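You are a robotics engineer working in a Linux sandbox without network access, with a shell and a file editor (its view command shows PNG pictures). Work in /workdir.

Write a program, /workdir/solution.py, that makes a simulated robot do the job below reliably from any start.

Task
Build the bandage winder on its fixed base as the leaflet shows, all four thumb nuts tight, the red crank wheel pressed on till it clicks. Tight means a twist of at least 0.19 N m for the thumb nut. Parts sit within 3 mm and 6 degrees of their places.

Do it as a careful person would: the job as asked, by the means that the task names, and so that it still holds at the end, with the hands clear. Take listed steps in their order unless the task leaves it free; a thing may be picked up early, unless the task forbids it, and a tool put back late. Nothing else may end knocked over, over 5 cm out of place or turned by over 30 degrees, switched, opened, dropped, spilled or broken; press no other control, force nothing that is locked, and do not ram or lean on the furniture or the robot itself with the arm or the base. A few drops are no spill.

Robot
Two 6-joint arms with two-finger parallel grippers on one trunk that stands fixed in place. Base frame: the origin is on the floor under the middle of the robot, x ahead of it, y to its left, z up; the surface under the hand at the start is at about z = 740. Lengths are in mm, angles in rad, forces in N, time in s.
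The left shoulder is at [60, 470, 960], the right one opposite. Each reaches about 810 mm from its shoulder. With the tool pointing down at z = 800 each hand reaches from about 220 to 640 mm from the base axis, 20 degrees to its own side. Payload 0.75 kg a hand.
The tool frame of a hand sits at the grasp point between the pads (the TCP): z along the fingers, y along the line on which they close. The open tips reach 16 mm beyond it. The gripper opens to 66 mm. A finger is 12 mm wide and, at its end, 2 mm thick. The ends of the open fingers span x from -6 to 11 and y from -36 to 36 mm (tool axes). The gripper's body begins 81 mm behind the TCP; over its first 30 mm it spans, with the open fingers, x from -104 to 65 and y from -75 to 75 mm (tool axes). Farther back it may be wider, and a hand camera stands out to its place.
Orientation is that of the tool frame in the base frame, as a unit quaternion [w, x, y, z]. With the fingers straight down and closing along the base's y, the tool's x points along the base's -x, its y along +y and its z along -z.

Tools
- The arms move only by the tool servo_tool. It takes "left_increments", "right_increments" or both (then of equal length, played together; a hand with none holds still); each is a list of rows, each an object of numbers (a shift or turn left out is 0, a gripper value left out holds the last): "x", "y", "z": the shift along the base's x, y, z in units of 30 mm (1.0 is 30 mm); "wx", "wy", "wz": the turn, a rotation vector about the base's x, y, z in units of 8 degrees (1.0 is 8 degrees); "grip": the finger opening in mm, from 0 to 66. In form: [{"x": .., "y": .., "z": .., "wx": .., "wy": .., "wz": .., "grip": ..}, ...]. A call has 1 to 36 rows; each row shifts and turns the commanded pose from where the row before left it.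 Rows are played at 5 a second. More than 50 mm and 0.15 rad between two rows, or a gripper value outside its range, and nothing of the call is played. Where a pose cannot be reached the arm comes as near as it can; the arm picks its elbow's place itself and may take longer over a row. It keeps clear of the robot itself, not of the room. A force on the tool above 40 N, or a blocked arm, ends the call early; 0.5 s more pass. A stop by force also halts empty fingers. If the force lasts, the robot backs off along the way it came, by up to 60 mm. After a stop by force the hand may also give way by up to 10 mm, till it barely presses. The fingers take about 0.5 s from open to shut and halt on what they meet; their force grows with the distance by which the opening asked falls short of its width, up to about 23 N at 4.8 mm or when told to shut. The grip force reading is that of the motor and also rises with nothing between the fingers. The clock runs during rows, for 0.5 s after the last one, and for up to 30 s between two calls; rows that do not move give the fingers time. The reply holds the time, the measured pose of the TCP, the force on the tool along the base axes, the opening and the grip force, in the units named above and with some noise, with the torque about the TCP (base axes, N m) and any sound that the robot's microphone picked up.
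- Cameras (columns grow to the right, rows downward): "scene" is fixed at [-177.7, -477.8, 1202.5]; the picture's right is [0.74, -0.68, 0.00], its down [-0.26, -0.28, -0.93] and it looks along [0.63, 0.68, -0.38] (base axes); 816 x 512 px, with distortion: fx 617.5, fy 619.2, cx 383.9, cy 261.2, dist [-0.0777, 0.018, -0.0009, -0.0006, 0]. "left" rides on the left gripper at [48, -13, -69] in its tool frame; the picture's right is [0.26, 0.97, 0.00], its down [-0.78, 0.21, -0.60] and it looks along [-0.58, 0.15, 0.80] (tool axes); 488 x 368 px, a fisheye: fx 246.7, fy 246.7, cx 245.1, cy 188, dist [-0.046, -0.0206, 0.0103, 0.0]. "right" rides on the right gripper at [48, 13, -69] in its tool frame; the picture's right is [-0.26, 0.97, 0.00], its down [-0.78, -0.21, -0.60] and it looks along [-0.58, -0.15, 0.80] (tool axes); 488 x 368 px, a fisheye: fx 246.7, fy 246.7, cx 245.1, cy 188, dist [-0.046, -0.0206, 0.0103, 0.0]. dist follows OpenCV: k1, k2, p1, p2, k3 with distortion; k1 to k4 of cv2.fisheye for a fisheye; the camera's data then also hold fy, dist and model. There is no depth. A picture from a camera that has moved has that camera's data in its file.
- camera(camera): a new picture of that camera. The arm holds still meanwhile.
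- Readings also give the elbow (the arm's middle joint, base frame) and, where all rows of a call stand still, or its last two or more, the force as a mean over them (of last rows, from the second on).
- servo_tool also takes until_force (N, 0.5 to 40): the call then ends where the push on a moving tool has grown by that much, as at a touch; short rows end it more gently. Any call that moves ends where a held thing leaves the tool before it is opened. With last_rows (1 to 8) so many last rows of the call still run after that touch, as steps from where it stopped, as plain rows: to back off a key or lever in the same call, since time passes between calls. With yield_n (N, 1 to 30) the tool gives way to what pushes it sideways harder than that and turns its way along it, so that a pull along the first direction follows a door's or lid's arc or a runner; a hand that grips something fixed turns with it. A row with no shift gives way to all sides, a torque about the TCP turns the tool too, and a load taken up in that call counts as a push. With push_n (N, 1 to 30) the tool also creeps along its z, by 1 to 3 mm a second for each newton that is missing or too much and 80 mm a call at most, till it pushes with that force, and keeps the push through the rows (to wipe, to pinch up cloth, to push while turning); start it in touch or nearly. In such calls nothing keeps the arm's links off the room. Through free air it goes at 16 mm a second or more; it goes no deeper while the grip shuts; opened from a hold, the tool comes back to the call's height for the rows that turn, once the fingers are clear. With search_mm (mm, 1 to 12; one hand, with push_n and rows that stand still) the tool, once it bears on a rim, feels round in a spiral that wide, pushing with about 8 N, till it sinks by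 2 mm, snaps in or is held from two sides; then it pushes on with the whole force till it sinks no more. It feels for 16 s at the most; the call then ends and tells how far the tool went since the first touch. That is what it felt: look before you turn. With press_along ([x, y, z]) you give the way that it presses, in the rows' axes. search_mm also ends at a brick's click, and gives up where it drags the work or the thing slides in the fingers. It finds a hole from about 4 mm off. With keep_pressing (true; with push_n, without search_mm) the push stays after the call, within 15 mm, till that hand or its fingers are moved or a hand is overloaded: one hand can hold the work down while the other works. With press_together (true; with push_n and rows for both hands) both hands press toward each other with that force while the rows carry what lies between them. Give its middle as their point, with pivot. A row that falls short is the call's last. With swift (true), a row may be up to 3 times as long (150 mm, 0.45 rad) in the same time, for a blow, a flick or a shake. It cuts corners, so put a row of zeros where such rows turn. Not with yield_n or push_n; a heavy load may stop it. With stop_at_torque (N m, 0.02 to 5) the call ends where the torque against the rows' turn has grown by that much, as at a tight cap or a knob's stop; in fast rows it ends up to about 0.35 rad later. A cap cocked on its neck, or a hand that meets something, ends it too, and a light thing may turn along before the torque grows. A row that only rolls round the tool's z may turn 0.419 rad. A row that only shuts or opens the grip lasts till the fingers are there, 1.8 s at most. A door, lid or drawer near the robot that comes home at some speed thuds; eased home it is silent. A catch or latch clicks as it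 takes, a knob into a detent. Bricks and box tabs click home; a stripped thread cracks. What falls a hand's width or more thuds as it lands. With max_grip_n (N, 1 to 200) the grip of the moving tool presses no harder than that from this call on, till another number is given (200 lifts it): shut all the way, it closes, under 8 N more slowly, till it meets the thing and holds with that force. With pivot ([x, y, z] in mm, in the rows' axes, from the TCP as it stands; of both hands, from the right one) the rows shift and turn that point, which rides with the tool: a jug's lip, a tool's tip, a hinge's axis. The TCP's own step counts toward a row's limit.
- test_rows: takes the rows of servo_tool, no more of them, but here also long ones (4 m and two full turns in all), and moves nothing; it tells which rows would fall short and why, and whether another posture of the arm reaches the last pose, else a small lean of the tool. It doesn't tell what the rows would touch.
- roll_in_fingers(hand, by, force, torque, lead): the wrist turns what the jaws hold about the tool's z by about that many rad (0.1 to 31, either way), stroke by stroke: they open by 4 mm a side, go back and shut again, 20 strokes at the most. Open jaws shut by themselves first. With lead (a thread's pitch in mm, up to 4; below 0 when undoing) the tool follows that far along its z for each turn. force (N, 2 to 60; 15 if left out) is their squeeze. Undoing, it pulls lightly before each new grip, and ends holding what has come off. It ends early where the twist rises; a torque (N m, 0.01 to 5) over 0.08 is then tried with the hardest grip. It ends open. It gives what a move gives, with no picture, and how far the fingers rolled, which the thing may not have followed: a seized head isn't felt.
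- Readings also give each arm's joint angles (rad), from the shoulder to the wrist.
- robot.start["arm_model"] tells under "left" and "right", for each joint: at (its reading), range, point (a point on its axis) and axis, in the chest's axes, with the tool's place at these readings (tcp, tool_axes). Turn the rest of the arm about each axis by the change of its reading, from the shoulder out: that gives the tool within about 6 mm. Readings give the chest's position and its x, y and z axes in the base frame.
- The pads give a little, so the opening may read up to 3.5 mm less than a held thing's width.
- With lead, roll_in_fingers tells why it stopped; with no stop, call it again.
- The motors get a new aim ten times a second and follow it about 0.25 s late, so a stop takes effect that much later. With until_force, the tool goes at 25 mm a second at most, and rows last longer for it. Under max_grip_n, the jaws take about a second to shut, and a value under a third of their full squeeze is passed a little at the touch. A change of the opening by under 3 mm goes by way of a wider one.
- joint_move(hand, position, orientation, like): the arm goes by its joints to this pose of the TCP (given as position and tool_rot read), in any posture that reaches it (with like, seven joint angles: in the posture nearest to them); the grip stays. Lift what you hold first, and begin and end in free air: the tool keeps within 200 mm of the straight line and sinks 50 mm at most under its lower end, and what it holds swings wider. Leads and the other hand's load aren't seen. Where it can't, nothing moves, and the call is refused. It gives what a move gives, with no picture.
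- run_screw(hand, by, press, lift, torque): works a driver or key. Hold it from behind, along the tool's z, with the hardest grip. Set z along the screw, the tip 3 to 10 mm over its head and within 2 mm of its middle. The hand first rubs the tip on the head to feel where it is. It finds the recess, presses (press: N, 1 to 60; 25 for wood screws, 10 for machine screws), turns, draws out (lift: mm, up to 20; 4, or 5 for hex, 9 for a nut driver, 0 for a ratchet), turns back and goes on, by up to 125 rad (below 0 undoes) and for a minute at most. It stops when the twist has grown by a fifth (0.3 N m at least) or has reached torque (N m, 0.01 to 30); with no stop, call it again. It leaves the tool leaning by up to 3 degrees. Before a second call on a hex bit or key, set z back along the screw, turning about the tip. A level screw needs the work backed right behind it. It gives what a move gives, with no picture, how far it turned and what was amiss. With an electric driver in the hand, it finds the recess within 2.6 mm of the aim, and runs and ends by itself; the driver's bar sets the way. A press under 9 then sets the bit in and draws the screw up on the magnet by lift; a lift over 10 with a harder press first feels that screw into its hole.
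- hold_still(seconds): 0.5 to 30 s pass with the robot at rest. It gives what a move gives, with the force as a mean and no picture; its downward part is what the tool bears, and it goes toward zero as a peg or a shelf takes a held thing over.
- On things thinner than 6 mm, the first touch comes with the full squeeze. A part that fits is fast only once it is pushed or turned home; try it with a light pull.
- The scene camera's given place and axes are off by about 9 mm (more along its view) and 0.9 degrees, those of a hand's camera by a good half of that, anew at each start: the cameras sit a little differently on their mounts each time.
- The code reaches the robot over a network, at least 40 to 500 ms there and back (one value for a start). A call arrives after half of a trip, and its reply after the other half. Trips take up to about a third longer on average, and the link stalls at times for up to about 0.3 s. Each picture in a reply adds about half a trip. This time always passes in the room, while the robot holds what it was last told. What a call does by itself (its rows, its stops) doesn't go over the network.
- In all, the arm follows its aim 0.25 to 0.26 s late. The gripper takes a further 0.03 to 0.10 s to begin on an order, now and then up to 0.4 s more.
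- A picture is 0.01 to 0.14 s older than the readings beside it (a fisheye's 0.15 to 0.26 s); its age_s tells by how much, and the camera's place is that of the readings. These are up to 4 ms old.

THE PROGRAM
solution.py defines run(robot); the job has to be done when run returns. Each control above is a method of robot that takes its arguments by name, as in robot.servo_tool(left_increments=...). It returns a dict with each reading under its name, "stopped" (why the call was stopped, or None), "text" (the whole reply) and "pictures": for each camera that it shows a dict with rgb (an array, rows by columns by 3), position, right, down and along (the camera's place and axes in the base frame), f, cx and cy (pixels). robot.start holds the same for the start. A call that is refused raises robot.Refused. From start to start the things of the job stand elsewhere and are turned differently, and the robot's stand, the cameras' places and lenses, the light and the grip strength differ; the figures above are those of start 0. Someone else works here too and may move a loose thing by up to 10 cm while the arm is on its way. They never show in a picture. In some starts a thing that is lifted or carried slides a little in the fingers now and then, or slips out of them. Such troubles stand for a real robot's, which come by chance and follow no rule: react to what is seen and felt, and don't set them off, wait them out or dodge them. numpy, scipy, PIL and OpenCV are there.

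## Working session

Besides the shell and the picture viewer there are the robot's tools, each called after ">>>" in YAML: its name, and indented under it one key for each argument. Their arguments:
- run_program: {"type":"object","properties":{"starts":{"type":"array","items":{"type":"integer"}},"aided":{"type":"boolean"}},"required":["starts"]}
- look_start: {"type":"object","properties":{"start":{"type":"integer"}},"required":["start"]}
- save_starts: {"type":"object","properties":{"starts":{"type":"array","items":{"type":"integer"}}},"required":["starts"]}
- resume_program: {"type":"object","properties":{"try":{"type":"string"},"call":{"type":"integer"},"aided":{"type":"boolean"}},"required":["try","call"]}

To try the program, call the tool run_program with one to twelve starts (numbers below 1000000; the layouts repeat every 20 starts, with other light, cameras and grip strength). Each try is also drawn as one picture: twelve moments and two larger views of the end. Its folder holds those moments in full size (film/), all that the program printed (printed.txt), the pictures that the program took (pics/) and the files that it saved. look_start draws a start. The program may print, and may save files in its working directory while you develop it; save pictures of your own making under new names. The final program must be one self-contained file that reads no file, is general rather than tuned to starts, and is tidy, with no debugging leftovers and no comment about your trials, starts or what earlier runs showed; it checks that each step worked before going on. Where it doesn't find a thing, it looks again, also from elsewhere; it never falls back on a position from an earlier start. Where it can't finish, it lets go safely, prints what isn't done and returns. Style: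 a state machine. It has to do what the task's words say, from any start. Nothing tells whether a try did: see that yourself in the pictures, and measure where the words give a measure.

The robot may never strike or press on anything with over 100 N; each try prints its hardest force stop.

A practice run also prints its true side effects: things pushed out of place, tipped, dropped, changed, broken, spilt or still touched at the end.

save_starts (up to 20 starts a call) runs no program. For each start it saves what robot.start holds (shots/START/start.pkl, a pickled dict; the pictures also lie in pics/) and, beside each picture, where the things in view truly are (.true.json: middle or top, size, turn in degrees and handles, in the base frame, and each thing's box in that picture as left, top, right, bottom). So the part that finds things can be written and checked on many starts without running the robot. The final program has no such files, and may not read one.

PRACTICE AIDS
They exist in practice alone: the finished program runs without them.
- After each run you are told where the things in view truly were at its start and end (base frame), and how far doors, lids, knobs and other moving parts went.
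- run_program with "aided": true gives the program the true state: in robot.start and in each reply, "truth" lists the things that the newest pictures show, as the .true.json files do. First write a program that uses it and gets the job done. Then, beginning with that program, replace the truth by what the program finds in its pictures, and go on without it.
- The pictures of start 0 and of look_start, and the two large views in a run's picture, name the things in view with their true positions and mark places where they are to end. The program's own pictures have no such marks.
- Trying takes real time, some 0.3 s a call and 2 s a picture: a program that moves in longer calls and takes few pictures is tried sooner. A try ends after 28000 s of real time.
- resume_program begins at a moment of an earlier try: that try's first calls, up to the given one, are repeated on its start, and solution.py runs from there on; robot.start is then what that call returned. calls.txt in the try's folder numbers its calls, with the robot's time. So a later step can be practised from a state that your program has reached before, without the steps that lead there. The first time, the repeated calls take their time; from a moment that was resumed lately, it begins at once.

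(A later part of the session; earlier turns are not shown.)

```bash
cd /workdir && cat src/f_plan.py dev/x7.py dev/base.py dev/harness.py dev/mk.sh dev/ed.py
```

```text
# ---------------------------------------------------------------------------------------------
# Choosing an arm, a grasp and, where one grasp will not do, a place to put a part down in between
# ---------------------------------------------------------------------------------------------
TILTS = (0, 10, 20, 27, 34, 40, 45, 49, -10, -20, -28, -35, -41, -46)
HALF_TURNS = turn("z", [0, 180])
ALL_TURNS = turn("z", range(0, 360, 10))
ROLLS = turn("y", [0, -12, 12, -24, 24])
ONCE = turn("z", [0])
# How a part is handled: its width between the fingers; the spots at which it is gripped, each with
# what speaks against seating it so; the hand's yaws; the turns that leave the part the same on the
# table and in its seat; and the points that go into the seat.
Handling = namedtuple("Handling", "width spots yaws lying seated feet")
HOLES, JOURNALS, MIDDLE = [(a * STUD_PLACE, 0, 0) for a in BOTH], [(0, a * STUD_PLACE, 0) for a in BOTH], [(0, 0, 0)]
HANDLING = dict(
    cheek=Handling(15.8, [(-12, 0, 44, 0), (15, 0, 44, 0.3), (-36, 0, 44, 1.5), (-64, 0, 44, 9), (64, 0, 44, 9)],
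                   (0, 180), ONCE, ONCE, HOLES),
    roller=Handling(13.8, [(0, 0, 1, 0), (0, -20, 1, 0.3), (0, 20, 1, 0.3)], (90, 270), ROLLS,
                    np.vstack([half @ ROLLS for half in HALF_TURNS]), JOURNALS),
    bearing=Handling(22.8, [(0, 0, 10, 0), (-7, 0, 13, 0.8), (7, 0, 13, 0.8)], (0, 180), ONCE, HALF_TURNS,
                     [(a * 11, 0, 0) for a in BOTH]),
    spindle=Handling(14.6, [(0, -5, 1, 0), (0, -25, 1, 0.3), (0, 15, 1, 0.3)], (90, 270), ROLLS, ROLLS, JOURNALS),
    bar=Handling(15.8, [(0, 0, 9.5, 0)] + [(a * x, 0, 9.5, cost) for x, cost in ((20, 0.3), (42, 2), (66, 9)) for a in BOTH],
                 (0, 180), ONCE, HALF_TURNS, HOLES),
    nut=Handling(24.6, [(0, 0, 11, 0)], (0,), ALL_TURNS, ALL_TURNS, MIDDLE),
    wheel=Handling(51.8, [(0, 0, 11, 0)], (0,), ALL_TURNS, ALL_TURNS, MIDDLE))
PICK_GAP, RELEASE_GAP = 14.0, 8.0       # by so much the fingers open wider than the part
# goal is the hand's pose to take a part with, and grasp the same in the part's axes once the fingers
# have lined it up; direct tells whether the part goes straight to its seat.
Route = namedtuple("Route", "cost arm goal opening grasp direct skewed")


@functools.cache
def grasps(kind):
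    """Poses of the hand in the axes of a part, and what speaks against taking it and seating it so."""
    handling, poses, costs = HANDLING[kind], [], []
    for (*spot, cost), yaw, tilt in itertools.product(handling.spots, handling.yaws, TILTS):
        poses.append(flat(*spot, yaw) @ turn("y", -tilt) @ DOWN @ shift(*-PAD))
        costs.append((tilt / 40) ** 2 + np.array([0.1 * cost, cost]))
    return np.array(poses), *np.transpose(costs)


def backed(T, distance):
    """Poses of the hand, drawn back halfway between straight up and its own axis."""
    way = (0, 0, 1) - T[..., :3, 2]
    T = T.copy()
    T[..., :3, 3] += distance * way / np.linalg.norm(way, axis=-1, keepdims=True)
    return T


def skew(T, lean, yaw):
    """Poses of the hand, leaned toward a finger and turned about the upright, both about the pads."""
    about = spin("z", np.arctan2(-T[..., 0, 1], T[..., 1, 1]))
    about[..., :3, 3] = T[..., :3, :3] @ PAD + T[..., :3, 3]
    return about @ shift(z=0.1 * abs(lean)) @ turn("z", yaw) @ turn("x", lean) @ inv(about) @ T


class Room:
    """The heights of all that stands on the table, but for one part."""

    MARGINS = (2, 4, 6, 9, 14, 24)

    def __init__(self, world, without):
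        tops = np.zeros_like(world.strangers)
        for part in world.known():
            own = np.zeros_like(tops)
            for solid in sorted(part.model.solids, key=lambda solid: apply(part.T, solid.points)[:, 2].max()):
                points = apply(part.T, solid.points)
                fill(own, (points[:, :2] - (AREA_X[0], AREA_Y[0])) / CELL, points[:, 2].max() - TABLE)
            if part.state == "loose":
                world.strangers[cv2.dilate(own, disc(6)) > 0] = 0
            if part is not without:
                tops = np.maximum(tops, own)
        self.tops, self.strangers = (np.dstack([cv2.dilate(heights, disc(int(margin / CELL) - 1)) for margin in self.MARGINS])
                                     for heights in (tops, world.strangers))

    def clearance(self, points, maps):
        """By how much points clear the things in maps, up to the widest margin."""
        (rows, columns), heights = cells(points), points[..., 2] - TABLE
        widest, clearance = maps[rows, columns, -1], np.full(heights.shape, float(self.MARGINS[-1]))
        near = (widest > 0) & (heights - widest < self.MARGINS[-1])
        tops = maps[rows[near], columns[near]]
        clearance[near] = np.minimum(self.MARGINS, np.where(tops > 0, heights[near, None] - tops, np.inf)).max(axis=1)
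        return clearance

    def crowding(self, poses, points):
        """What speaks against a hand at each of the poses."""
        points, body = apply(poses, points), points[:, 2] < -20
        parts, strangers = self.clearance(points, self.tops), self.clearance(points, self.strangers).min(axis=1)
        parts[:, body] = np.minimum(parts[:, body], points[:, body, 2] - TABLE) - 3
        parts = parts.min(axis=1)
        return np.where(parts > 0.5, 3 / np.maximum(parts, 0.5), np.inf) + 6 * ramp(strangers, 24, 0) ** 2


class Planner:
    """Plans for one part that is to go to a seat, into which it sinks by depth."""

    DETOUR = 2.5

    def __init__(self, world, part, seat, depth):
        self.world, self.part, self.seat, self.depth, self.room = world, part, seat, depth, Room(world, part)
        self.handling = HANDLING[part.kind]
        self.grasps, self.oddness, unfitness = grasps(part.kind)
        self.onward = {arm: self.seating(arm, self.grasps).min(axis=1) + unfitness for arm in world.arms}

    def costs(self, arm, poses, opening, way=(0, 0, 30), crowded=True):
        """What speaks against hand poses at which a part is gripped or let go; way is where the part comes from."""
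        flats = poses.reshape(-1, 4, 4)
        costs = arm.strain(flats) + 5 * flats[:, 2, 1] ** 2
        chosen = np.flatnonzero(np.isfinite(costs))
        flats, points = flats[chosen], arm.points(opening)
        costs[chosen] += 0.3 * np.maximum(arm.strain(shift(*way) @ flats), arm.strain(backed(flats, 50)))
        if crowded and len(chosen):
            costs[chosen] += np.maximum(*[self.room.crowding(backed(flats, back), points) for back in (0, 30)])
        return costs.reshape(poses.shape[:-2])

    def taking(self, T, grasps):
        """Hand poses (grasps x turns) that take the part from T."""
        return (T @ self.handling.lying)[..., None, :, :, :] @ grasps[:, None]

    def seating(self, arm, grasps):
        """What speaks against the hand poses (grasps x turns) that put the part into its seat."""
        poses = self.seat @ self.handling.seated @ grasps[:, None]
        costs = self.costs(arm, poses, self.handling.width + RELEASE_GAP, self.seat[:3, 2] * (self.depth + 10))
        if self.part.kind == "nut":
            costs = costs + 20 / np.maximum(np.sum(costs < 6, axis=1, keepdims=True), 0.5)
        return costs

    def stroke(self, arm, grasp):
        """The yaws, in clockwise order, of the longest turn that this grasp can give a nut on its stud."""
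        yaws = np.arange(360, -360, -5)
        free = self.costs(arm, self.seat @ turn("z", yaws) @ grasp, self.handling.width + PICK_GAP) < 6
        runs = [list(run) for is_free, run in itertools.groupby(range(len(yaws)), free.__getitem__) if is_free]
        return yaws[max(runs, key=len, default=[])]

    def routes(self, lean=0, yaw=0):
        skewed = bool(lean or yaw)
        poses = skew(self.taking(self.part.T, self.grasps), lean, yaw)
        opening = (self.handling.width + 14 * abs(np.sin(yaw * DEG))) / np.cos(yaw * DEG) + PICK_GAP
        detour = self.DETOUR + min(costs.min() for costs in self.onward.values()) + (lean / 20) ** 2 + (yaw / 25) ** 2
        for arm in self.world.arms:
            costs = self.costs(arm, poses, min(opening, OPEN))
            for k, (turned, cost) in enumerate(zip(costs.argmin(axis=1), costs.min(axis=1))):
                taken = arm, poses[k, turned], min(opening, OPEN), self.grasps[k]
                if not skewed:
                    yield Route(cost + self.onward[arm][k], *taken, True, skewed)
                if self.part.kind not in RACK_AXIS:
                    yield Route(cost + self.oddness[k] + detour, *taken, False, skewed)

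    def route(self, skewed):
        """The best route with a hand that is square to the part, or with one that is skewed."""
        yaws = (0, -15, 15, -30, 30, -45, 45) if len(self.handling.lying) == 1 else (0,)
        skews = itertools.product((0, -10, 10, -20, 20, -28, 28), yaws) if skewed else [(0, 0)]
        routes = sorted((route for angles in skews for route in self.routes(*angles)), key=lambda route: route.cost)
        for route in routes[:8]:
            if not np.isfinite(route.cost) or route.direct or np.isfinite(self.stopover(route.arm, route.grasp)[0]):
                return route
        return next(route for route in routes if route.direct)

    def stopover(self, arm, grasp):
        """A free place on the table that this grasp reaches and a better one takes the part on from."""
        yaws = range(0, 360, 30) if len(self.handling.lying) < len(ALL_TURNS) else [0]
        places = np.array([flat(x, y, TABLE - self.part.model.underside, yaw)
                           for x in range(290, 600, 30) for y in range(-280, 420, 30) for yaw in yaws])
        outline = apply(places, self.part.model.skin[::3]) * (1, 1, 0) + (0, 0, TABLE)
        room = np.minimum(self.room.clearance(outline, self.room.tops), self.room.clearance(outline, self.room.strangers)).min(axis=1)
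        free = (room >= 9) & (outline[..., 0].min(axis=1) > 255)
        places, tightness = places[free], 1.5 * ramp(room[free], 24, 9)
        useful = [(other, np.argsort(costs)[:6]) for other, costs in self.onward.items()]

        def totals(places, crowded):
            opening = self.handling.width + PICK_GAP
            here = self.costs(arm, places[:, None] @ self.handling.lying @ grasp, opening, crowded=crowded)
            on = [(self.costs(other, self.taking(places[:, None], self.grasps[best]), opening, crowded=crowded).min(axis=2)
                   + self.onward[other][best]).min(axis=1) for other, best in useful]
            return here + np.min(on, axis=0)[:, None]

        likely = np.argsort(totals(places, False).min(axis=1) + tightness + np.arange(len(places)) * 0.013 % 0.1)[:30]
        costs = totals(places[likely], True) + tightness[likely, None]
        place, turned = np.unravel_index(costs.argmin(), costs.shape)
        return costs[place, turned], places[likely[place]] @ self.handling.lying[turned]


def vantage(world, point, yaw):
    """An arm and a pose of its hand that has a point in view, if it can be from about that side."""
    yaws, tilts = (grid.ravel() for grid in np.meshgrid(np.arange(0, 360, 15), (-30, -15, 0, 15, 30)))
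    poses = shift(*point) @ turn("z", yaws) @ turn("y", -tilts) @ DOWN @ shift(20, 0, -190)
    costs = np.array([arm.strain(poses) - np.cos((yaws - yaw) * DEG) + (tilts / 30) ** 2 for arm in world.arms])
    side, best = np.unravel_index(costs.argmin(), costs.shape)
    return world.arms[side], poses[best]


def best_route(planners):
    """The best route for any of several like parts, and its planner.  A skewed hand is the last resort."""
    for skewed in (False, True):
        route, planner = min(((planner.route(skewed), planner) for planner in planners), key=lambda plan: plan[0].cost)
        if route.cost < 5 + Planner.DETOUR + min(costs.min() for costs in planner.onward.values()):
            break
    return route, planner
def tell(job,what):
    a=job.arm; lag=gap(a.chain.forward(a.q),a.chain.forward(a.command))/sigmas(1,1)
    note('  ',what,job.feet().ravel(),'lag',lag,'F',a.force,'T',a.torque,a.width,[l for l in a.reply['text'].split('\n') if not l.startswith(('left','right','time','chest','stops so'))])
def start_nut(self):
    arm,depth,yaws,w,part=self.arm,self.step.depth,self.yaws,self.world,self.part
    arm.move(self.holding(depth+9),8); self.look_at_load(); self.hover(depth+3)
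    arm.push(arm.line(self.holding(depth-4),3)); tell(self,'down')
    self.rub(depth-4,2,0); tell(self,'rubbed'); self.look_at_load()
    h=self.feet()[0,2]; grasp=inv(part.local)
    def path(h,ys): 
        n=int(1.3*abs(ys[-1]-ys[0])/8)+2
        return arm.joints(w.plate.T@self.step.seat@shift(z=h)@turn('z',ys[0]+(ys[-1]-ys[0])*easing(n))@grasp)
    arm.push(path(h-4,yaws)); tell(self,'turned'); self.look_at_load()
    arm.push(arm.line(shift(z=5)@arm.T,3)); tell(self,'pulled'); self.look_at_load()
    if self.feet()[0,2]>depth+1:
        note('NOT ENGAGED'); raise Trouble('nut not engaged')
    arm.push(arm.line(shift(z=-1)@arm.T,3)); h=self.feet()[0,2]
    low=0
    for k in range(16 if len(yaws)>30 else 24):
        arm.grip(24.6+14); arm.load=None
        part.put(w.plate,self.step.seat@shift(z=h),sigmas((.5,.5,1.5),(1,1,0))); part.state='mounted'
        arm.follow(path(h,yaws[::-1]))
        f=w.look(arm,False); h=self.feet()[0,2]; note('  nut',k,f.match(part),self.feet().ravel(),g6(arm.T,w.plate.T@self.step.seat@shift(z=h)@turn('z',yaws[0])@grasp))
        arm.move(w.plate.T@self.step.seat@shift(z=h)@turn('z',yaws[0])@grasp,6)
        arm.grip(0); arm.push(path(max(h-1,0),yaws)); tell(self,'stroke')
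        low+=h<.7
        if low>2: break
    arm.grip(24.6+14); arm.move(backed(arm.T,50),10); w.look(arm); tell(self,'end')
    self.todo=self.todo[-1:]; self.failures=0
    return 'choose'
def press_wheel(self):
    arm,depth=self.arm,self.step.depth
    arm.move(self.holding(depth+12),8); self.look_at_load(); self.hover(depth+4)
    arm.push(arm.line(self.holding(depth-3),3)); tell(self,'touch'); self.look_at_load()
    for k in range(2):
        if self.feet()[0,2]>depth-2: self.rub(depth-6,3+k,0); tell(self,'rubbed'); self.look_at_load()
    if self.feet()[0,2]>depth-2:
        way=-(arm.reading@inv(arm.T)@self.planner.seat)[:3,2]
        try: arm.send([arm.command]*3,push_n=20,search_mm=4,press_along=way.tolist())
        except Trouble as e: note('stop',e)
        tell(self,'searched'); self.look_at_load()
    for h in (4,-2,-8,-14):
        arm.push(arm.line(self.holding(h),4)); tell(self,'pushed')
        if self.feet()[0,2]<1: break
    arm.push(arm.line(self.holding(-8),4)); tell(self,'pushed'); self.look_at_load()
    arm.push(arm.line(self.holding(6),4)); tell(self,'pulled'); self.look_at_load()
    return 'release'
Job.start_nut=start_nut; Job.press_wheel=press_wheel
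def run(robot):
    try:
        job=Job(Logged(robot))
        if int(robot.start['right_position'][0]*10)%2: job.todo[10]=job.todo[13]
        drive(job,'survey',('inspect',),3)
    except Exception: note(_tb.format_exc())
def drive(job,state,until,most=4):
    while state not in until:
        note('STATE',state,job.step.name if job.todo else '', round(job.arm.reply['time']) if job.arm else 0,round(_time.process_time()))
        job.next=state; dump_state(job,f'state_{Logged.count:04d}_{state}.pkl')
        try: state=getattr(job,state)()
        except Trouble as e:
            note('TROUBLE',e); job.failures+=1; state='recover'
            if job.failures>most: return None
    job.next=state; dump_state(job,f'state_{Logged.count:04d}_{state}.pkl')
    return state
def resume(robot,fn):
    import glob
    fn=glob.glob('/workdir/runs/'+fn)[0]; Logged.count=int(fn.split('state_')[1][:4]); r=Logged(robot); job=load_state(fn,r); return r,job
def g6(a,b): return gap(a,b)/sigmas(1,1)


# ======================= development harness =======================
import gzip as _gz, pickle as _pk, io as _io, time as _time, os as _os, traceback as _tb
np.set_printoptions(precision=2, suppress=True, linewidth=200)
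_notes = open('notes.txt', 'w') if globals().get('_LIVE', True) else None
class Logged:
    count = 0
    def __init__(s, robot):
        s.r = robot; s.start = robot.start; s.Refused = robot.Refused; s.f = open('log.pkl', 'wb'); _pk.dump(('start', {'base': Logged.count}, robot.start), s.f)
    def __getattr__(s, name):
        def call(**k):
            o = getattr(s.r, name)(**k); Logged.count += 1; _pk.dump((name, k, o), s.f); s.f.flush(); return o
        return call
def note(*a):
    t = ' '.join(str(round(float(x), 2)) if isinstance(x, (float, np.floating)) else str(x) for x in a)
    if _notes: _notes.write(f'[{Logged.count}] {t}\n'); _notes.flush()
    elif globals().get('VERBOSE'): print(t)
def _models(): return {**{('M', k): v for k, v in MODELS.items()}, **{('F', k): v for k, v in FINGERS.items()}, **{('G', k): v for k, v in GRIPPER.items()}}
def dump_state(obj, fn):
    ids = {id(v): k for k, v in _models().items()}
    class P(_pk.Pickler):
        def persistent_id(s, o):
            if isinstance(o, Logged): return ('robot', 0)
            if isinstance(o, Model): return ids.get(id(o))
            if isinstance(o, type) and globals().get(o.__name__) is o and o.__module__ == Arm.__module__: return ('class', o.__name__)
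        def reducer_override(s, o):
            if isinstance(o, dict) or isinstance(o, type) or type(o).__module__ != Arm.__module__ or not hasattr(o, '__dict__') or callable(o): return NotImplemented
            d = dict(o.__dict__)
            if 'reply' in d: d['reply'] = {k: v for k, v in d['reply'].items() if k != 'pictures'}
            return (object.__new__, (type(o),), d)
    with _gz.open(fn, 'wb', 1) as f: P(f).dump(obj)
def load_state(fn, robot=None):
    class U(_pk.Unpickler):
        def persistent_load(s, k): return robot if k[0] == 'robot' else globals()[k[1]] if k[0] == 'class' else _models()[k]
    return U(_gz.open(fn, 'rb') if open(fn,'rb').read(2)==b'\x1f\x8b' else open(fn,'rb')).load()
if _notes:
    _os.makedirs('pre', exist_ok=True); _look = World.look
    def _spy(self, arm, *a, **k):
        dump_state(self, f'pre/{Logged.count + 1:04d}.pkl'); return _look(self, arm, *a, **k)
    World.look = _spy
#!/bin/bash
cd /workdir && cat src/*.py dev/harness.py dev/base.py "$@" > solution.py && python -m py_compile solution.py
def sub(fn,a,b,n=1):
    fn='/workdir/'+fn
    s=open(fn).read(); assert s.count(a)>=1,(fn,a); open(fn,'w').write(s.replace(a,b,n))
def cut(fn,a,b,new):
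    fn='/workdir/'+fn
    s=open(fn).read(); i=s.index(a); j=s.index(b,i) if b else len(s); open(fn,'w').write(s[:i]+new+s[j:])
A,B,C,D,E,F,G=['src/'+n+'.py' for n in ('a_geometry','b_models','c_vision','d_arm','e_world','f_plan','g_job')]
```

View /workdir/start0/pics/000_scene.png

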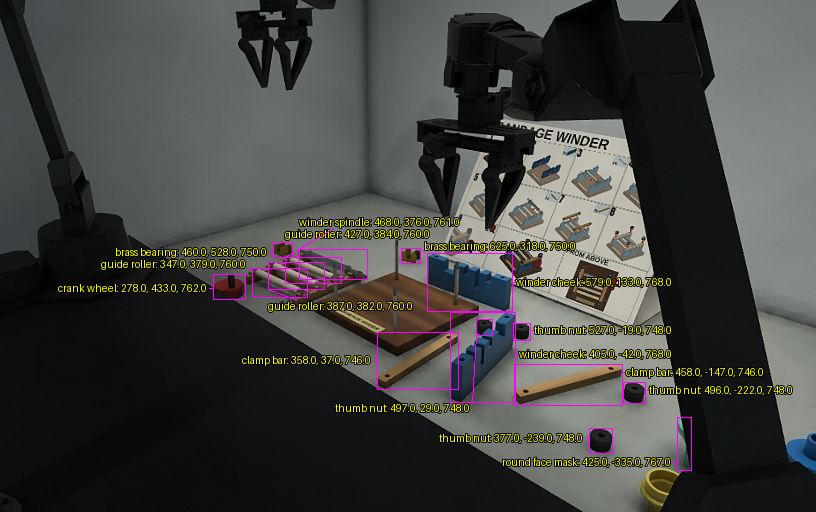

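```bash
cd /workdir && git add -A >/dev/null 2>&1; git commit -qm "run 014" ; ls runs | tail -30; cat tmp/d1.py; cat tmp/mock.py; cat tmp/n.sh tmp/l.py tmp/t.py tmp/v.py
```

```text
008_start12
008_start13
009_start12
010_start12
011_start12
012_start0
012_start1
012_start11
012_start14
012_start16
012_start19
012_start3
012_start8
013_start0
013_start1
013_start11
013_start14
013_start16
013_start19
013_start3
013_start8
014_start0
014_start1
014_start11
014_start18
014_start19
014_start3
014_start4
014_start8
015_start19
exec(open('/workdir/dev/tools.py').read())
import re
o=pickle.load(open('runs/015_start19/deck.pkl','rb')); data=[]
for yy,zz,head,tilt,yaw,P,t in o:
    m=re.search(r'row ([\d, ]+) \(',t)
    if not m: continue
    rows=[int(x) for x in m.group(1).split(',') if int(x)>1]
    if rows and rows[0]>3: data.append(((yy,zz,head,tilt,yaw),shift(4)@P[rows[0]]))
for run,n in (('014_start11',558),('014_start19',436)):
    r=runlog(run)[n][2]; w,x,y,z=r['left_tool_rot']; data.append((run,pose(r['left_position'],Rotation.from_quat([x,y,z,w]).as_matrix())))
pts=GRIPPER['left'].skin
pts=np.vstack([pts]+[FINGERS[s].skin+(0,s*33,0) for s in BOTH])
for k,T in data:
    p=apply(T,pts); print(k,T[:3,3].round(),[ (lambda q: round(q[:,0].min()) if len(q) else '-')(p[p[:,2]<top]) for top in range(840,930,10)])
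exec(open('/workdir/dev/tools.py').read())
exec(open('/workdir/dev/base.py').read())
if os.environ.get('X'): exec(open('/workdir/dev/'+os.environ['X']+'.py').read())
dump_state=lambda *a: None; VERBOSE=len(sys.argv)>2
class Mock:
    def __init__(s,i):
        s.start=start_of(i); s.t=0; s.calls=0; s.w=dict(left=66,right=66); s.ch={k:Chain(s.start,k) for k in s.w}; s.C={}
        for k in s.w:
            w,x,y,z=s.start[k+'_tool_rot']; q=s.ch[k].inverse(inv(s.ch[k].shoulder)@pose(s.start[k+'_position'],Rotation.from_quat([x,y,z,w]).as_matrix()))
            s.C[k]=s.ch[k].forward(q+Arm.SAG*s.ch[k].weight(q))
        s.q={k:s.ch[k].inverse(s.C[k]) for k in s.w}
    def reply(s):
        o=dict(time=s.t,stopped=None,text='')
        for k in s.w:
            T=s.ch[k].shoulder@s.ch[k].forward(s.q[k]); x,y,z,w=Rotation.from_matrix(T[:3,:3]).as_quat()
            o.update({k+'_position':T[:3,3],k+'_tool_rot':[w,x,y,z],k+'_gripper_width':s.w[k],k+'_wrist_force':[0,0,0],k+'_ft_torque':[0,0,0],k+'_grip_force':20})
        return o
    def servo_tool(s,**k):
        side='left' if 'left_increments' in k else 'right'; s.calls+=1; s.t+=.8; ch=s.ch[side]
        for r in k[side+'_increments']:
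            s.C[side]=moved(s.C[side],np.array([r.get(a,0) for a in ('x','y','z','wx','wy','wz')])*sigmas(30,8)); s.t+=.2
            c=ch.inverse(s.C[side]); c=c-Arm.SAG*ch.weight(c); s.q[side]=np.clip(s.q[side],c-Arm.BAND,c+Arm.BAND)
            if 'grip' in r: s.w[side]=r['grip'] or job.handling.width-.5
        return s.reply()
i=int(sys.argv[1]); r=Mock(i); job=Job(r); w=job.world; tw=true_world(i)
for p,t in zip(w.parts,tw.parts):
    if t.state=='loose': p.lay(t.T,np.zeros(6))
looks=[0]
def look(self,arm,search=True): looks[0]+=1; return SimpleNamespace(share=lambda *a:1.0,match=lambda *a:1.0,picture=SimpleNamespace(T=arm.camera.T),outlines={})
World.look=look; World.identify=lambda *a:None; World.search=lambda *a:None; World.map_strangers=lambda *a:None
until=[s for s in ('start_nut','inspect') if not hasattr(Job,s)]+['done']
print(drive(job,'survey',until),len(job.todo),'time',r.t,'calls',r.calls,'looks',looks)
if job.todo:
  for p in w.of(job.step.kind,'loose'): p.state='unseen'
  try: job.search()
  except Trouble as e: print(e)
  print(job.recover())
#!/bin/bash
# usage: n.sh run_start from to
awk -v a=$2 -v b=${3:-99999} '{n=substr($1,2,length($1)-2)+0; if(n>=a&&n<=b) print}' /workdir/runs/${1/_/_start}/notes.txt | grep -v "identify" | cut -c1-${W:-170}
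exec(open('/workdir/dev/tools.py').read())
run=sys.argv[1].replace('_','_start'); log=runlog(run); base=log[0][1].get('base',0)
for n in range(int(sys.argv[2]),int(sys.argv[3])+1):
    name,k,o=log[n-base]
    side='left' if 'left_increments' in k or k.get('camera')=='left' or k.get('hand')=='left' else 'right'
    rows=k.get(side+'_increments',[]); tot=np.sum([[r.get(a,0) for a in('x','y','z','wx','wy','wz')] for r in rows],axis=0)*[30,30,30,8,8,8] if rows else ''
    print(n,name,side,len(rows),tot,{a:b for a,b in k.items() if 'increments' not in a} if name!='camera' else '',*( [o['time'],o[side+'_position'],'F',o[side+'_wrist_force'],'T',o[side+'_ft_torque'],o[side+'_gripper_width'],(o['stopped'] or '')[:200],o.get('sound','')] if name!='camera' else []))
exec(open('/workdir/dev/tools.py').read())
run=sys.argv[1].replace('_','_start'); log=runlog(run); base=log[0][1].get('base',0); last=None
for n in range(int(sys.argv[3]),int(sys.argv[4])+1):
    o=log[n-base][2]
    t=[(t['centre'],t['size'],t['yaw']) for t in o.get('truth',[]) if sys.argv[2] in t['name']]
    if t and t!=last: print(n,t); last=t
    extra=[l for l in o['text'].split('\n') if not l.startswith(('left','right','time','chest','stops so','stopped','truth'))]
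    if extra and log[n-base][0]!='camera': print(n,extra)
exec(open('/workdir/dev/tools.py').read())
VERBOSE=True; ims=[]; lab=[]; sc=2; search=False; cols=None; crop=(0,0,488,368); plain=False
for arg in sys.argv[1:]:
    if arg.startswith('sc='): sc=float(arg[3:]); continue
    if arg.startswith('cols='): cols=int(arg[5:]); continue
    if arg.startswith('crop='): crop=eval(arg[5:]); continue
    if arg=='search': search=True; continue
    if arg=='plain': plain=True; continue
    run,ns=arg.split(':'); run=run.replace('_','_start'); log=runlog(run)
    for n in map(int,ns.split(',')):
        w,a,f=relook(run,n,search,log); ims.append(show(f.picture,sc=sc,crop=crop) if plain else overlay(w,a,f.picture,sc=sc,crop=crop)); lab.append(f'{run}:{n}')
        print(run,n,' '.join(f'{b.kind}{"*" if b.state=="held" else ""}:{f.match(b):.2f}/{f.share(b):.2f}' for b in f.outlines))
sheet(ims,cols or min(len(ims),2 if sc>1.2 else 4),labels=lab)bash: git: command not found
```

```bash
cd /workdir && mkdir -p bak && cp -r src bak/src_014 && cat dev/tools.py | head -100; ls -l --time-style=full-iso runs/014_start11/state_* | awk '{print $7,$9}' | awk 'NR%8==1' | head -20; grep STATE runs/014_start11/notes.txt | awk 'NR%8==1' | head -20; ls runs/014_start11 | grep -v state_; for i in 0 1 3 4 8 11 18 19; do ls -l --time-style=full-iso runs/014_start$i/film.png | awk '{print $7,$9}'; done
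```

```text
import glob,json,pickle,sys,os,time
for f in sorted(glob.glob('/workdir/src/*.py')): exec(compile(open(f).read(),f,'exec'))
_LIVE=False; exec(compile(open("/workdir/dev/harness.py").read(),"harness","exec"))
np.set_printoptions(precision=2,suppress=True,linewidth=170)
def runlog(run):
    f=open(glob.glob(f'/workdir/runs/{run}/log.pkl')[0],'rb'); out=[]
    while True:
        try: out.append(pickle.load(f))
        except Exception: break
    return out
def show(p,outlines=(),sc=2,crop=None,pts=(),gamma=.7):
    im=(np.clip(p.rgb/1.7,0,1)**gamma*255).astype(np.uint8)[:,:,::-1]
    x0,y0,x1,y1=crop or (0,0,im.shape[1],im.shape[0])
    im=cv2.warpAffine(np.ascontiguousarray(im),np.array([[sc,0,-x0*sc],[0,sc,-y0*sc]],float),(int((x1-x0)*sc),int((y1-y0)*sc)),flags=cv2.INTER_CUBIC)
    for o in outlines:
        px=p.project(apply(inv(p.T)@o.body.T,o.points)); m=o.misses()
        for q,w,e in zip(px,o.weight,m):
            c=(0,255,0) if w>.3 and abs(e)<1.2 else (0,0,255) if w>.3 else (255,0,255)
            cv2.circle(im,tuple(int(v) for v in np.rint((q-(x0,y0))*sc*16)),12,c,-1,cv2.LINE_AA,4)
    for q in pts: cv2.drawMarker(im,tuple(int(v) for v in np.rint((np.array(q)-(x0,y0))*sc)),(0,255,255),cv2.MARKER_CROSS,8)
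    return im
def sheet(ims,cols,fn='/workdir/tmp/a.png',labels=None):
    h=max(i.shape[0] for i in ims); w=max(i.shape[1] for i in ims)
    ims=[cv2.copyMakeBorder(i,0,h-i.shape[0],0,w-i.shape[1],0) for i in ims]
    for k,i in enumerate(ims): cv2.putText(i,str(labels[k] if labels else k),(3,16),0,0.5,(0,255,255),1)
    while len(ims)%cols: ims.append(np.zeros_like(ims[0]))
    cv2.imwrite(fn,np.vstack([np.hstack(ims[j:j+cols]) for j in range(0,len(ims),cols)]))
KIND={'winder cheek':'cheek','brass bearing':'bearing','clamp bar':'bar','guide roller':'roller','winder spindle':'spindle','thumb nut':'nut','crank wheel':'wheel','notched rest':'rack'}
def truth_things(i):
    T={}
    for c in('scene','left','right'):
        for t in json.load(open(f'/workdir/shots/{i%20}/pics/000_{c}.true.json'))['things']: T[(t['name'],tuple(t['centre']))]=t
    return list(T.values())
def truth_pose(t):
    k=KIND.get(t['name'])
    if not k: return None
    x,y,z=t['centre']
    return k,(flat(x,y,z,t['yaw'])@shift(y=10*(k=='spindle')) if k in('roller','spindle') else flat(x,y,z-t['size'][2]/2,t['yaw']+(0 if k=='wheel' else 90)))
BASES={i:(490,120) for i in range(20)}; BASES.update({0:(440,170),3:(440,70),4:(490,70),10:(440,70),16:(440,70),18:(440,70),19:(440,70)})
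def start_of(i): return pickle.load(open(f'/workdir/shots/{i}/start.pkl','rb'))
def gd(A,B): g=gap(A,B); g[3:]/=DEG; return g
BASES.update({8:(540,70),9:(490,70)})
def seats():
    P=np.eye(4); out=[]
    out+=[('cheek',shift(y=s*70)) for s in (1,-1)]
    out+=[('roller',shift(x,0,f+3.85)) for x,f in ROLLER_SLOTS]
    out+=[('bearing',shift(NOTCH_X,s*70,NOTCH_FLOOR)) for s in (1,-1)]
    out+=[('spindle',shift(NOTCH_X,0,SPINDLE_HEIGHT))]
    out+=[('bar',shift(0,s*70,56)) for s in (1,-1)]
    out+=[('nut',shift(a*70,b*70,68)) for a in (1,-1) for b in (1,-1)]
    out+=[('wheel',shift(NOTCH_X,SPINDLE_STOP,SPINDLE_HEIGHT)@turn('x',90))]
    return out
def true_world(i):
    class R: start=start_of(i)
    w=World(R()); w.plate.lay(flat(*BASES[i],758),np.zeros(6))
    for x in map(truth_pose,truth_things(i)):
        if x and w.of(x[0],'unseen'): w.of(x[0],'unseen')[0].lay(x[1],np.zeros(6))
    return w
class Feed:
    def camera(s,camera): return s.now
def relook(run,n,search=False,log=None):
    """world after redoing the look of call n"""
    log=log or runlog(run); r=Feed(); base=log[0][1].get('base',0); name,k,r.now=log[n-base]; assert name=='camera',name
    fn=f'/workdir/runs/{run}/pre/{n:04d}.pkl'
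    if os.path.exists(fn): w=load_state(fn,r)
    else:
        c=[f for f in sorted(glob.glob(f'/workdir/runs/{run}/state_*')) if int(f.split('state_')[1][:4])<n][-1]; w=load_state(c,r).world
        for a in w.arms: a.read(log[n-1][2] if log[n-1][0]!='camera' else log[n-2][2])
    a=w.left if k['camera']=='left' else w.right
    return w,a,w.look(a,search)
def overlay(w,a,p,**k): return show(p,[Outline(p,b,w.hiding(a)).search(2) for b in w.known()],**k)
def track_commands(run,side):
    """yields call number, dead-reckoned joint commands of all rows (less sag), measured q"""
    log=runlog(run); st=log[0][2]; ch=Chain(st,side)
    def rd(o):
        w,x,y,z=o[side+'_tool_rot']; return inv(ch.shoulder)@pose(o[side+'_position'],Rotation.from_quat([x,y,z,w]).as_matrix())
    q=ch.inverse(rd(st)); C=ch.forward(q+Arm.SAG*ch.weight(q))
    for n,(name,k,o) in enumerate(log):
        if name=='servo_tool' and side+'_increments' in k:
            Cs=[]
            for r in k[side+'_increments']:
                C=moved(C,np.array([r.get(a,0) for a in ('x','y','z','wx','wy','wz')])*sigmas(30,8)); Cs.append(C)
            c=ch.inverse(np.array(Cs)); yield n,c-Arm.SAG*ch.weight(c),ch.inverse(rd(o)),o
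            if o['stopped']: C=rd(o)
BASES[12]=(540,70)
def topview(w,extra=(),sc=1.0):
    im=np.full((int(620*sc),int(1000*sc),3),235,np.uint8); px=lambda P: np.rint(np.c_[560-P[:,1],830-P[:,0]]*sc).astype(np.int32)
    col=dict(plate=(60,90,140),rack=(120,190,220),cheek=(200,100,30),roller=(190,230,240),bearing=(0,190,220),spindle=(130,130,130),bar=(80,150,200),nut=(0,0,0),wheel=(0,0,220))
    rr,cc=np.nonzero(w.strangers>0)
    for q in px(np.c_[AREA_X[cc],AREA_Y[rr]]): cv2.circle(im,tuple(map(int,q)),1,(200,160,200),-1)
    for p in w.known():
        for s in p.model.solids: cv2.fillConvexPoly(im,cv2.convexHull(px(apply(p.T,s.points))),(200,200,200) if p.kind=='plate' and s.material==MATERIAL['steel'] else col[p.kind])
    for P in extra:
        for q in px(P): cv2.circle(im,tuple(map(int,q)),1,(0,160,0),-1)
    for s in(1,-1): cv2.circle(im,tuple(map(int,px(np.array([[60,s*470]]))[0])),int(600*sc),(160,160,160),1); cv2.circle(im,tuple(map(int,px(np.array([[60,s*470]]))[0])),int(700*sc),(160,160,160),1)
    return im
19:30:10.388051393 runs/014_start11/state_0000_survey.pkl
19:33:37.996058548 runs/014_start11/state_0058_push_home.pkl
19:37:47.248067138 runs/014_start11/state_0113_recover.pkl
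19:39:40.220071032 runs/014_start11/state_0146_choose.pkl
19:43:02.696078010 runs/014_start11/state_0196_recover.pkl
19:45:32.680083179 runs/014_start11/state_0237_choose.pkl
19:47:00.992086222 runs/014_start11/state_0267_carry.pkl
19:48:30.512089308 runs/014_start11/state_0294_push_home.pkl
19:50:10.932092769 runs/014_start11/state_0321_choose.pkl
19:52:06.696096758 runs/014_start11/state_0350_carry.pkl
19:54:11.808101070 runs/014_start11/state_0381_pick.pkl
19:56:28.108105768 runs/014_start11/state_0422_choose.pkl
19:58:41.812110376 runs/014_start11/state_0456_carry.pkl
20:07:15.324128074 runs/014_start11/state_0554_stop_over.pkl
20:11:19.124136476 runs/014_start11/state_0593_pick.pkl
[0] STATE survey left cheek 0 2
[58] STATE push_home left cheek 149 40
[113] STATE recover left cheek 324 66
[146] STATE choose right cheek 401 81
[196] STATE recover right cheek 546 99
[237] STATE choose roller 1 638 112
[267] STATE carry roller 2 710 127
[294] STATE push_home roller 3 766 145
[321] STATE choose right bearing 828 166
[350] STATE carry spindle 909 187
[381] STATE pick left clamp bar 954 213
[422] STATE choose right clamp bar 1096 239
[456] STATE carry near left nut 1199 273
[554] STATE stop_over near left nut 1560 309
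[593] STATE pick near left nut 1681 345
calls.txt
film
film.png
log.pkl
notes.txt
pics
pre
printed.txt
solution.py
00:00:00.000000000 runs/014_start0/film.png
00:00:00.000000000 runs/014_start1/film.png
00:00:00.000000000 runs/014_start3/film.png
00:00:00.000000000 runs/014_start4/film.png
00:00:00.000000000 runs/014_start8/film.png
00:00:00.000000000 runs/014_start11/film.png
00:00:00.000000000 runs/014_start18/film.png
00:00:00.000000000 runs/014_start19/film.png
```

```bash
cd /workdir && W=260 tmp/n.sh 014_11 440 640 | grep -v "load\|anchor" | head -70
```

```text
[440]   hover [-0.28  0.87 27.44 -0.28  0.71 26.77]
[441]   down [-0.43 -0.65 15.75 -0.43 -0.39 15.4 ]
[442]   look 0.56 0.69 15.0 [-1.26 -0.57 15.2  -1.27 -0.44 16.05]
[442] STATE push_home right clamp bar 1150 254
[443]   home [-1.42  0.2   1.37 -1.43  0.08  0.55] [ 0.7 -1.5  8.1]
[444]   look 0.44 0.84 15.0 [-1.11 -0.12  0.35 -1.12  0.3   1.73]
[444] STATE release right clamp bar 1156 258
[447]   mounted 0.68 0.68 0.82 [ 0.36 -0.07  0.23  0.36  0.51  0.23]
[447] STATE choose near left nut 1164 260
[447] route near left nut 1.05 left True False [322.91  44.94 761.  ] [ 0.  0. -1.]
[447] STATE pick near left nut 1164 269
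[450]   seen loose [-0.04 -0.16  0.    0.    0.   -0.02]
[452]   near 0.97 [-0.44  0.59  0.67  0.12  0.1   0.5 ]
[454]   at [ 0.91 -1.15  0.35 -0.2  -0.4   0.07]
[455]   width 22.4 20.3
[456] STATE carry near left nut 1199 273
[456]   seating 0.9
[456]   yaws [ 130 -210]
[458]   look 0.92 0.98 22.4 [-0.79 -1.08 34.33]
[458] STATE start_nut near left nut 1206 274
[460]   look 0.92 0.98 22.4 [-0.2  -0.18 17.07]
[461]   hover [ 0.38  0.46 11.82]
[462]    down [-0.29 -0.31  7.08] lag [ -3.88   1.8  -11.97   1.01   1.25   0.02] F [ 1.9 -1.1 11.5] T [0.07 0.24 0.03] 22.4 []
[463]   rubbed [-0.28 -0.36  6.99]
[463]    rubbed [-0.28 -0.36  6.99] lag [ -2.22   1.5  -10.04   0.64   1.19   0.1 ] F [-2.4  3.   5.7] T [-0.01  0.   -0.02] 22.4 []
[464]   look 0.84 0.99 22.4 [-0.32 -0.32  6.96]
[466]    turned [-0.23 -0.49  5.88] lag [ 0.22  0.3   3.68 -0.4  -0.28 -0.22] F [ 5.  -4.3 -2.7] T [0.14 0.03 0.06] 22.4 []
[467]   look 0.83 0.98 22.4 [-0.29 -0.33  5.83]
[468]    pulled [-0.24 -0.2   6.02] lag [ 3.15 -1.88 15.35 -0.82 -0.98  0.1 ] F [  2.9  -1.5 -19.5] T [-0.13 -0.25  0.03] 22.4 []
[469]   look 0.84 0.98 22.4 [-0.31 -0.41  6.02]
[475]   nut 0 0.86 [-0.15 -0.12  5.74] [ 0.45 -1.2  -0.74 -0.09  0.33  0.33]
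[479]    stroke [-0.15 -0.12  5.74] lag [ 0.53  0.25  4.82 -0.52 -0.68  0.05] F [ 3.  -4.1 -4.3] T [0.08 0.13 0.  ] 23.8 []
[484]   nut 1 0.84 [-0.17 -0.18  4.97] [-0.37 -0.85 -2.21 -0.03  0.17  0.15]
[488]    stroke [-0.17 -0.18  4.97] lag [ 0.3   0.19  6.34 -0.57 -0.43 -0.14] F [ 6.5 -5.5 -4.9] T [0.12 0.17 0.04] 22.4 []
[493]   nut 2 0.85 [-0.19 -0.13  4.08] [ 0.08 -0.29 -1.97 -0.02  0.18 -0.01]
[497]    stroke [-0.19 -0.13  4.08] lag [-0.37  0.33  5.88 -0.34 -0.49 -0.4 ] F [ 6.1 -4.8 -6. ] T [-0.1  -0.04  0.03] 23.9 []
[502]   nut 3 0.83 [-0.2  -0.2   2.98] [ 0.8  -0.47 -2.86  0.04  0.02  0.38]
[506]    stroke [-0.2  -0.2   2.98] lag [ 0.57  0.01  6.98 -0.44 -0.92 -0.04] F [ 5.2 -2.6 -5.9] T [0.26 0.08 0.02] 22.4 []
[511]   nut 4 0.85 [-0.13 -0.22  2.25] [-0.95  0.06 -0.87  0.04  0.01  0.37]
[515]    stroke [-0.13 -0.22  2.25] lag [ 0.4   0.23  5.87 -0.1  -0.55 -0.42] F [ 6.5 -5.4  0. ] T [0.05 0.06 0.  ] 24.0 []
[520]   nut 5 0.89 [-0.17 -0.16  1.37] [ 0.97  0.63  0.07  0.   -0.1  -0.01]
[524] TROUBLE the left arm was stopped: stopped in row 25 (left hand): the force on the tool passed its limit at 40 N (the readings are from after the stop); the commanded pose is now the measured one
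[524] STATE recover near left nut 1467 287
[527] STATE choose near left nut 1470 288
[527] route near left nut 1.92 left True False [321.96 -93.91 759.1 ] [ 0.21 -0.27 -0.94]
[527] STATE pick near left nut 1470 296
[529]   seen loose [0.09 0.07 0.   0.   0.   0.38]
[531]   near 0.82 [-1.42  0.17 -1.2  -0.05 -0.03 -0.11]
[533]   at [-1.18  1.54 -0.73  0.19  0.21  0.04]
[534]   width 23.1 20.1
[535] STATE carry near left nut 1495 298
[535]   seating 1.32
[535]   yaws [ 135 -210]
[539]   look 0.88 0.96 23.3 [ 0.05  1.39 34.36]
[539] STATE start_nut near left nut 1513 300
[541]   look 0.84 0.97 23.3 [ 0.06  0.17 19.37]
[542]   hover [-1.92 -0.33 17.1 ]
[543]   hover [-2.42 -0.6  16.93]
[544]   hover [-2.42 -0.6  16.83]
[545]    down [-3.5  -0.81 14.84] lag [ -5.31   4.92 -19.55   1.4    1.9    0.04] F [-3.5  2.6 23.9] T [ 0.08  0.14 -0.01] 22.3 []
[546]   rubbed [-3.78 -0.86 14.85]
[546]    rubbed [-3.78 -0.86 14.85] lag [ -4.99   3.34 -17.85   1.22   1.75  -0.13] F [-3.5  3.4 21.9] T [ 0.03  0.06 -0.04] 22.3 []
[547]   look 0.77 0.95 22.3 [-2.46 -0.9  16.73]
[550]    turned [ 0.43  1.79 16.84] lag [ 2.08  1.74  2.45 -0.15 -0.74  0.24] F [ 0.8 -2.7  3.3] T [0.16 0.07 0.  ] 22.3 []
[551]   look 0.9 0.97 22.3 [ 0.15  2.04 16.83]
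[552]    pulled [ 1.66  2.44 16.93] lag [ 4.6  -2.3  15.38 -0.58 -1.62  0.25] F [ 2.  -3.5 -3.2] T [-0.12 -0.16  0.  ] 22.3 []
[553]   look 0.9 0.99 22.3 [ 1.63  2.2  17.05]
[553] NOT ENGAGED
[553] TROUBLE nut not engaged
[553] STATE recover near left nut 1556 309
```

```bash
cd /workdir && for i in 0 1 3 4 8 11 18 19; do echo $i $(ls -l --time-style=full-iso runs/014_start$i/state_* | awk '{print substr($7,1,8)}' | sort | sed -n '1p;$p') $(grep STATE runs/014_start$i/notes.txt | tail -1); done; nproc; free -g | head -2
```

```text
0 19:30:36 19:48:06 [298] STATE push_home roller 3 672 157
1 19:30:35 19:48:09 [300] STATE push_home roller 2 707 153
3 19:30:09 19:56:20 [394] STATE pick spindle 1111 247
4 19:30:10 19:48:22 [280] STATE push_home roller 2 678 194
8 19:30:35 19:39:35 [145] STATE push_home left cheek 411 74
11 19:30:10 20:11:51 [603] STATE start_nut near left nut 1710 348
18 19:30:34 19:43:48 [226] STATE push_home roller 2 534 143
19 19:30:10 19:59:22 [460] STATE pick far right nut 1151 301
2
               total        used        free      shared  buff/cache   available
Mem:               3           0           3           0           0           3
```

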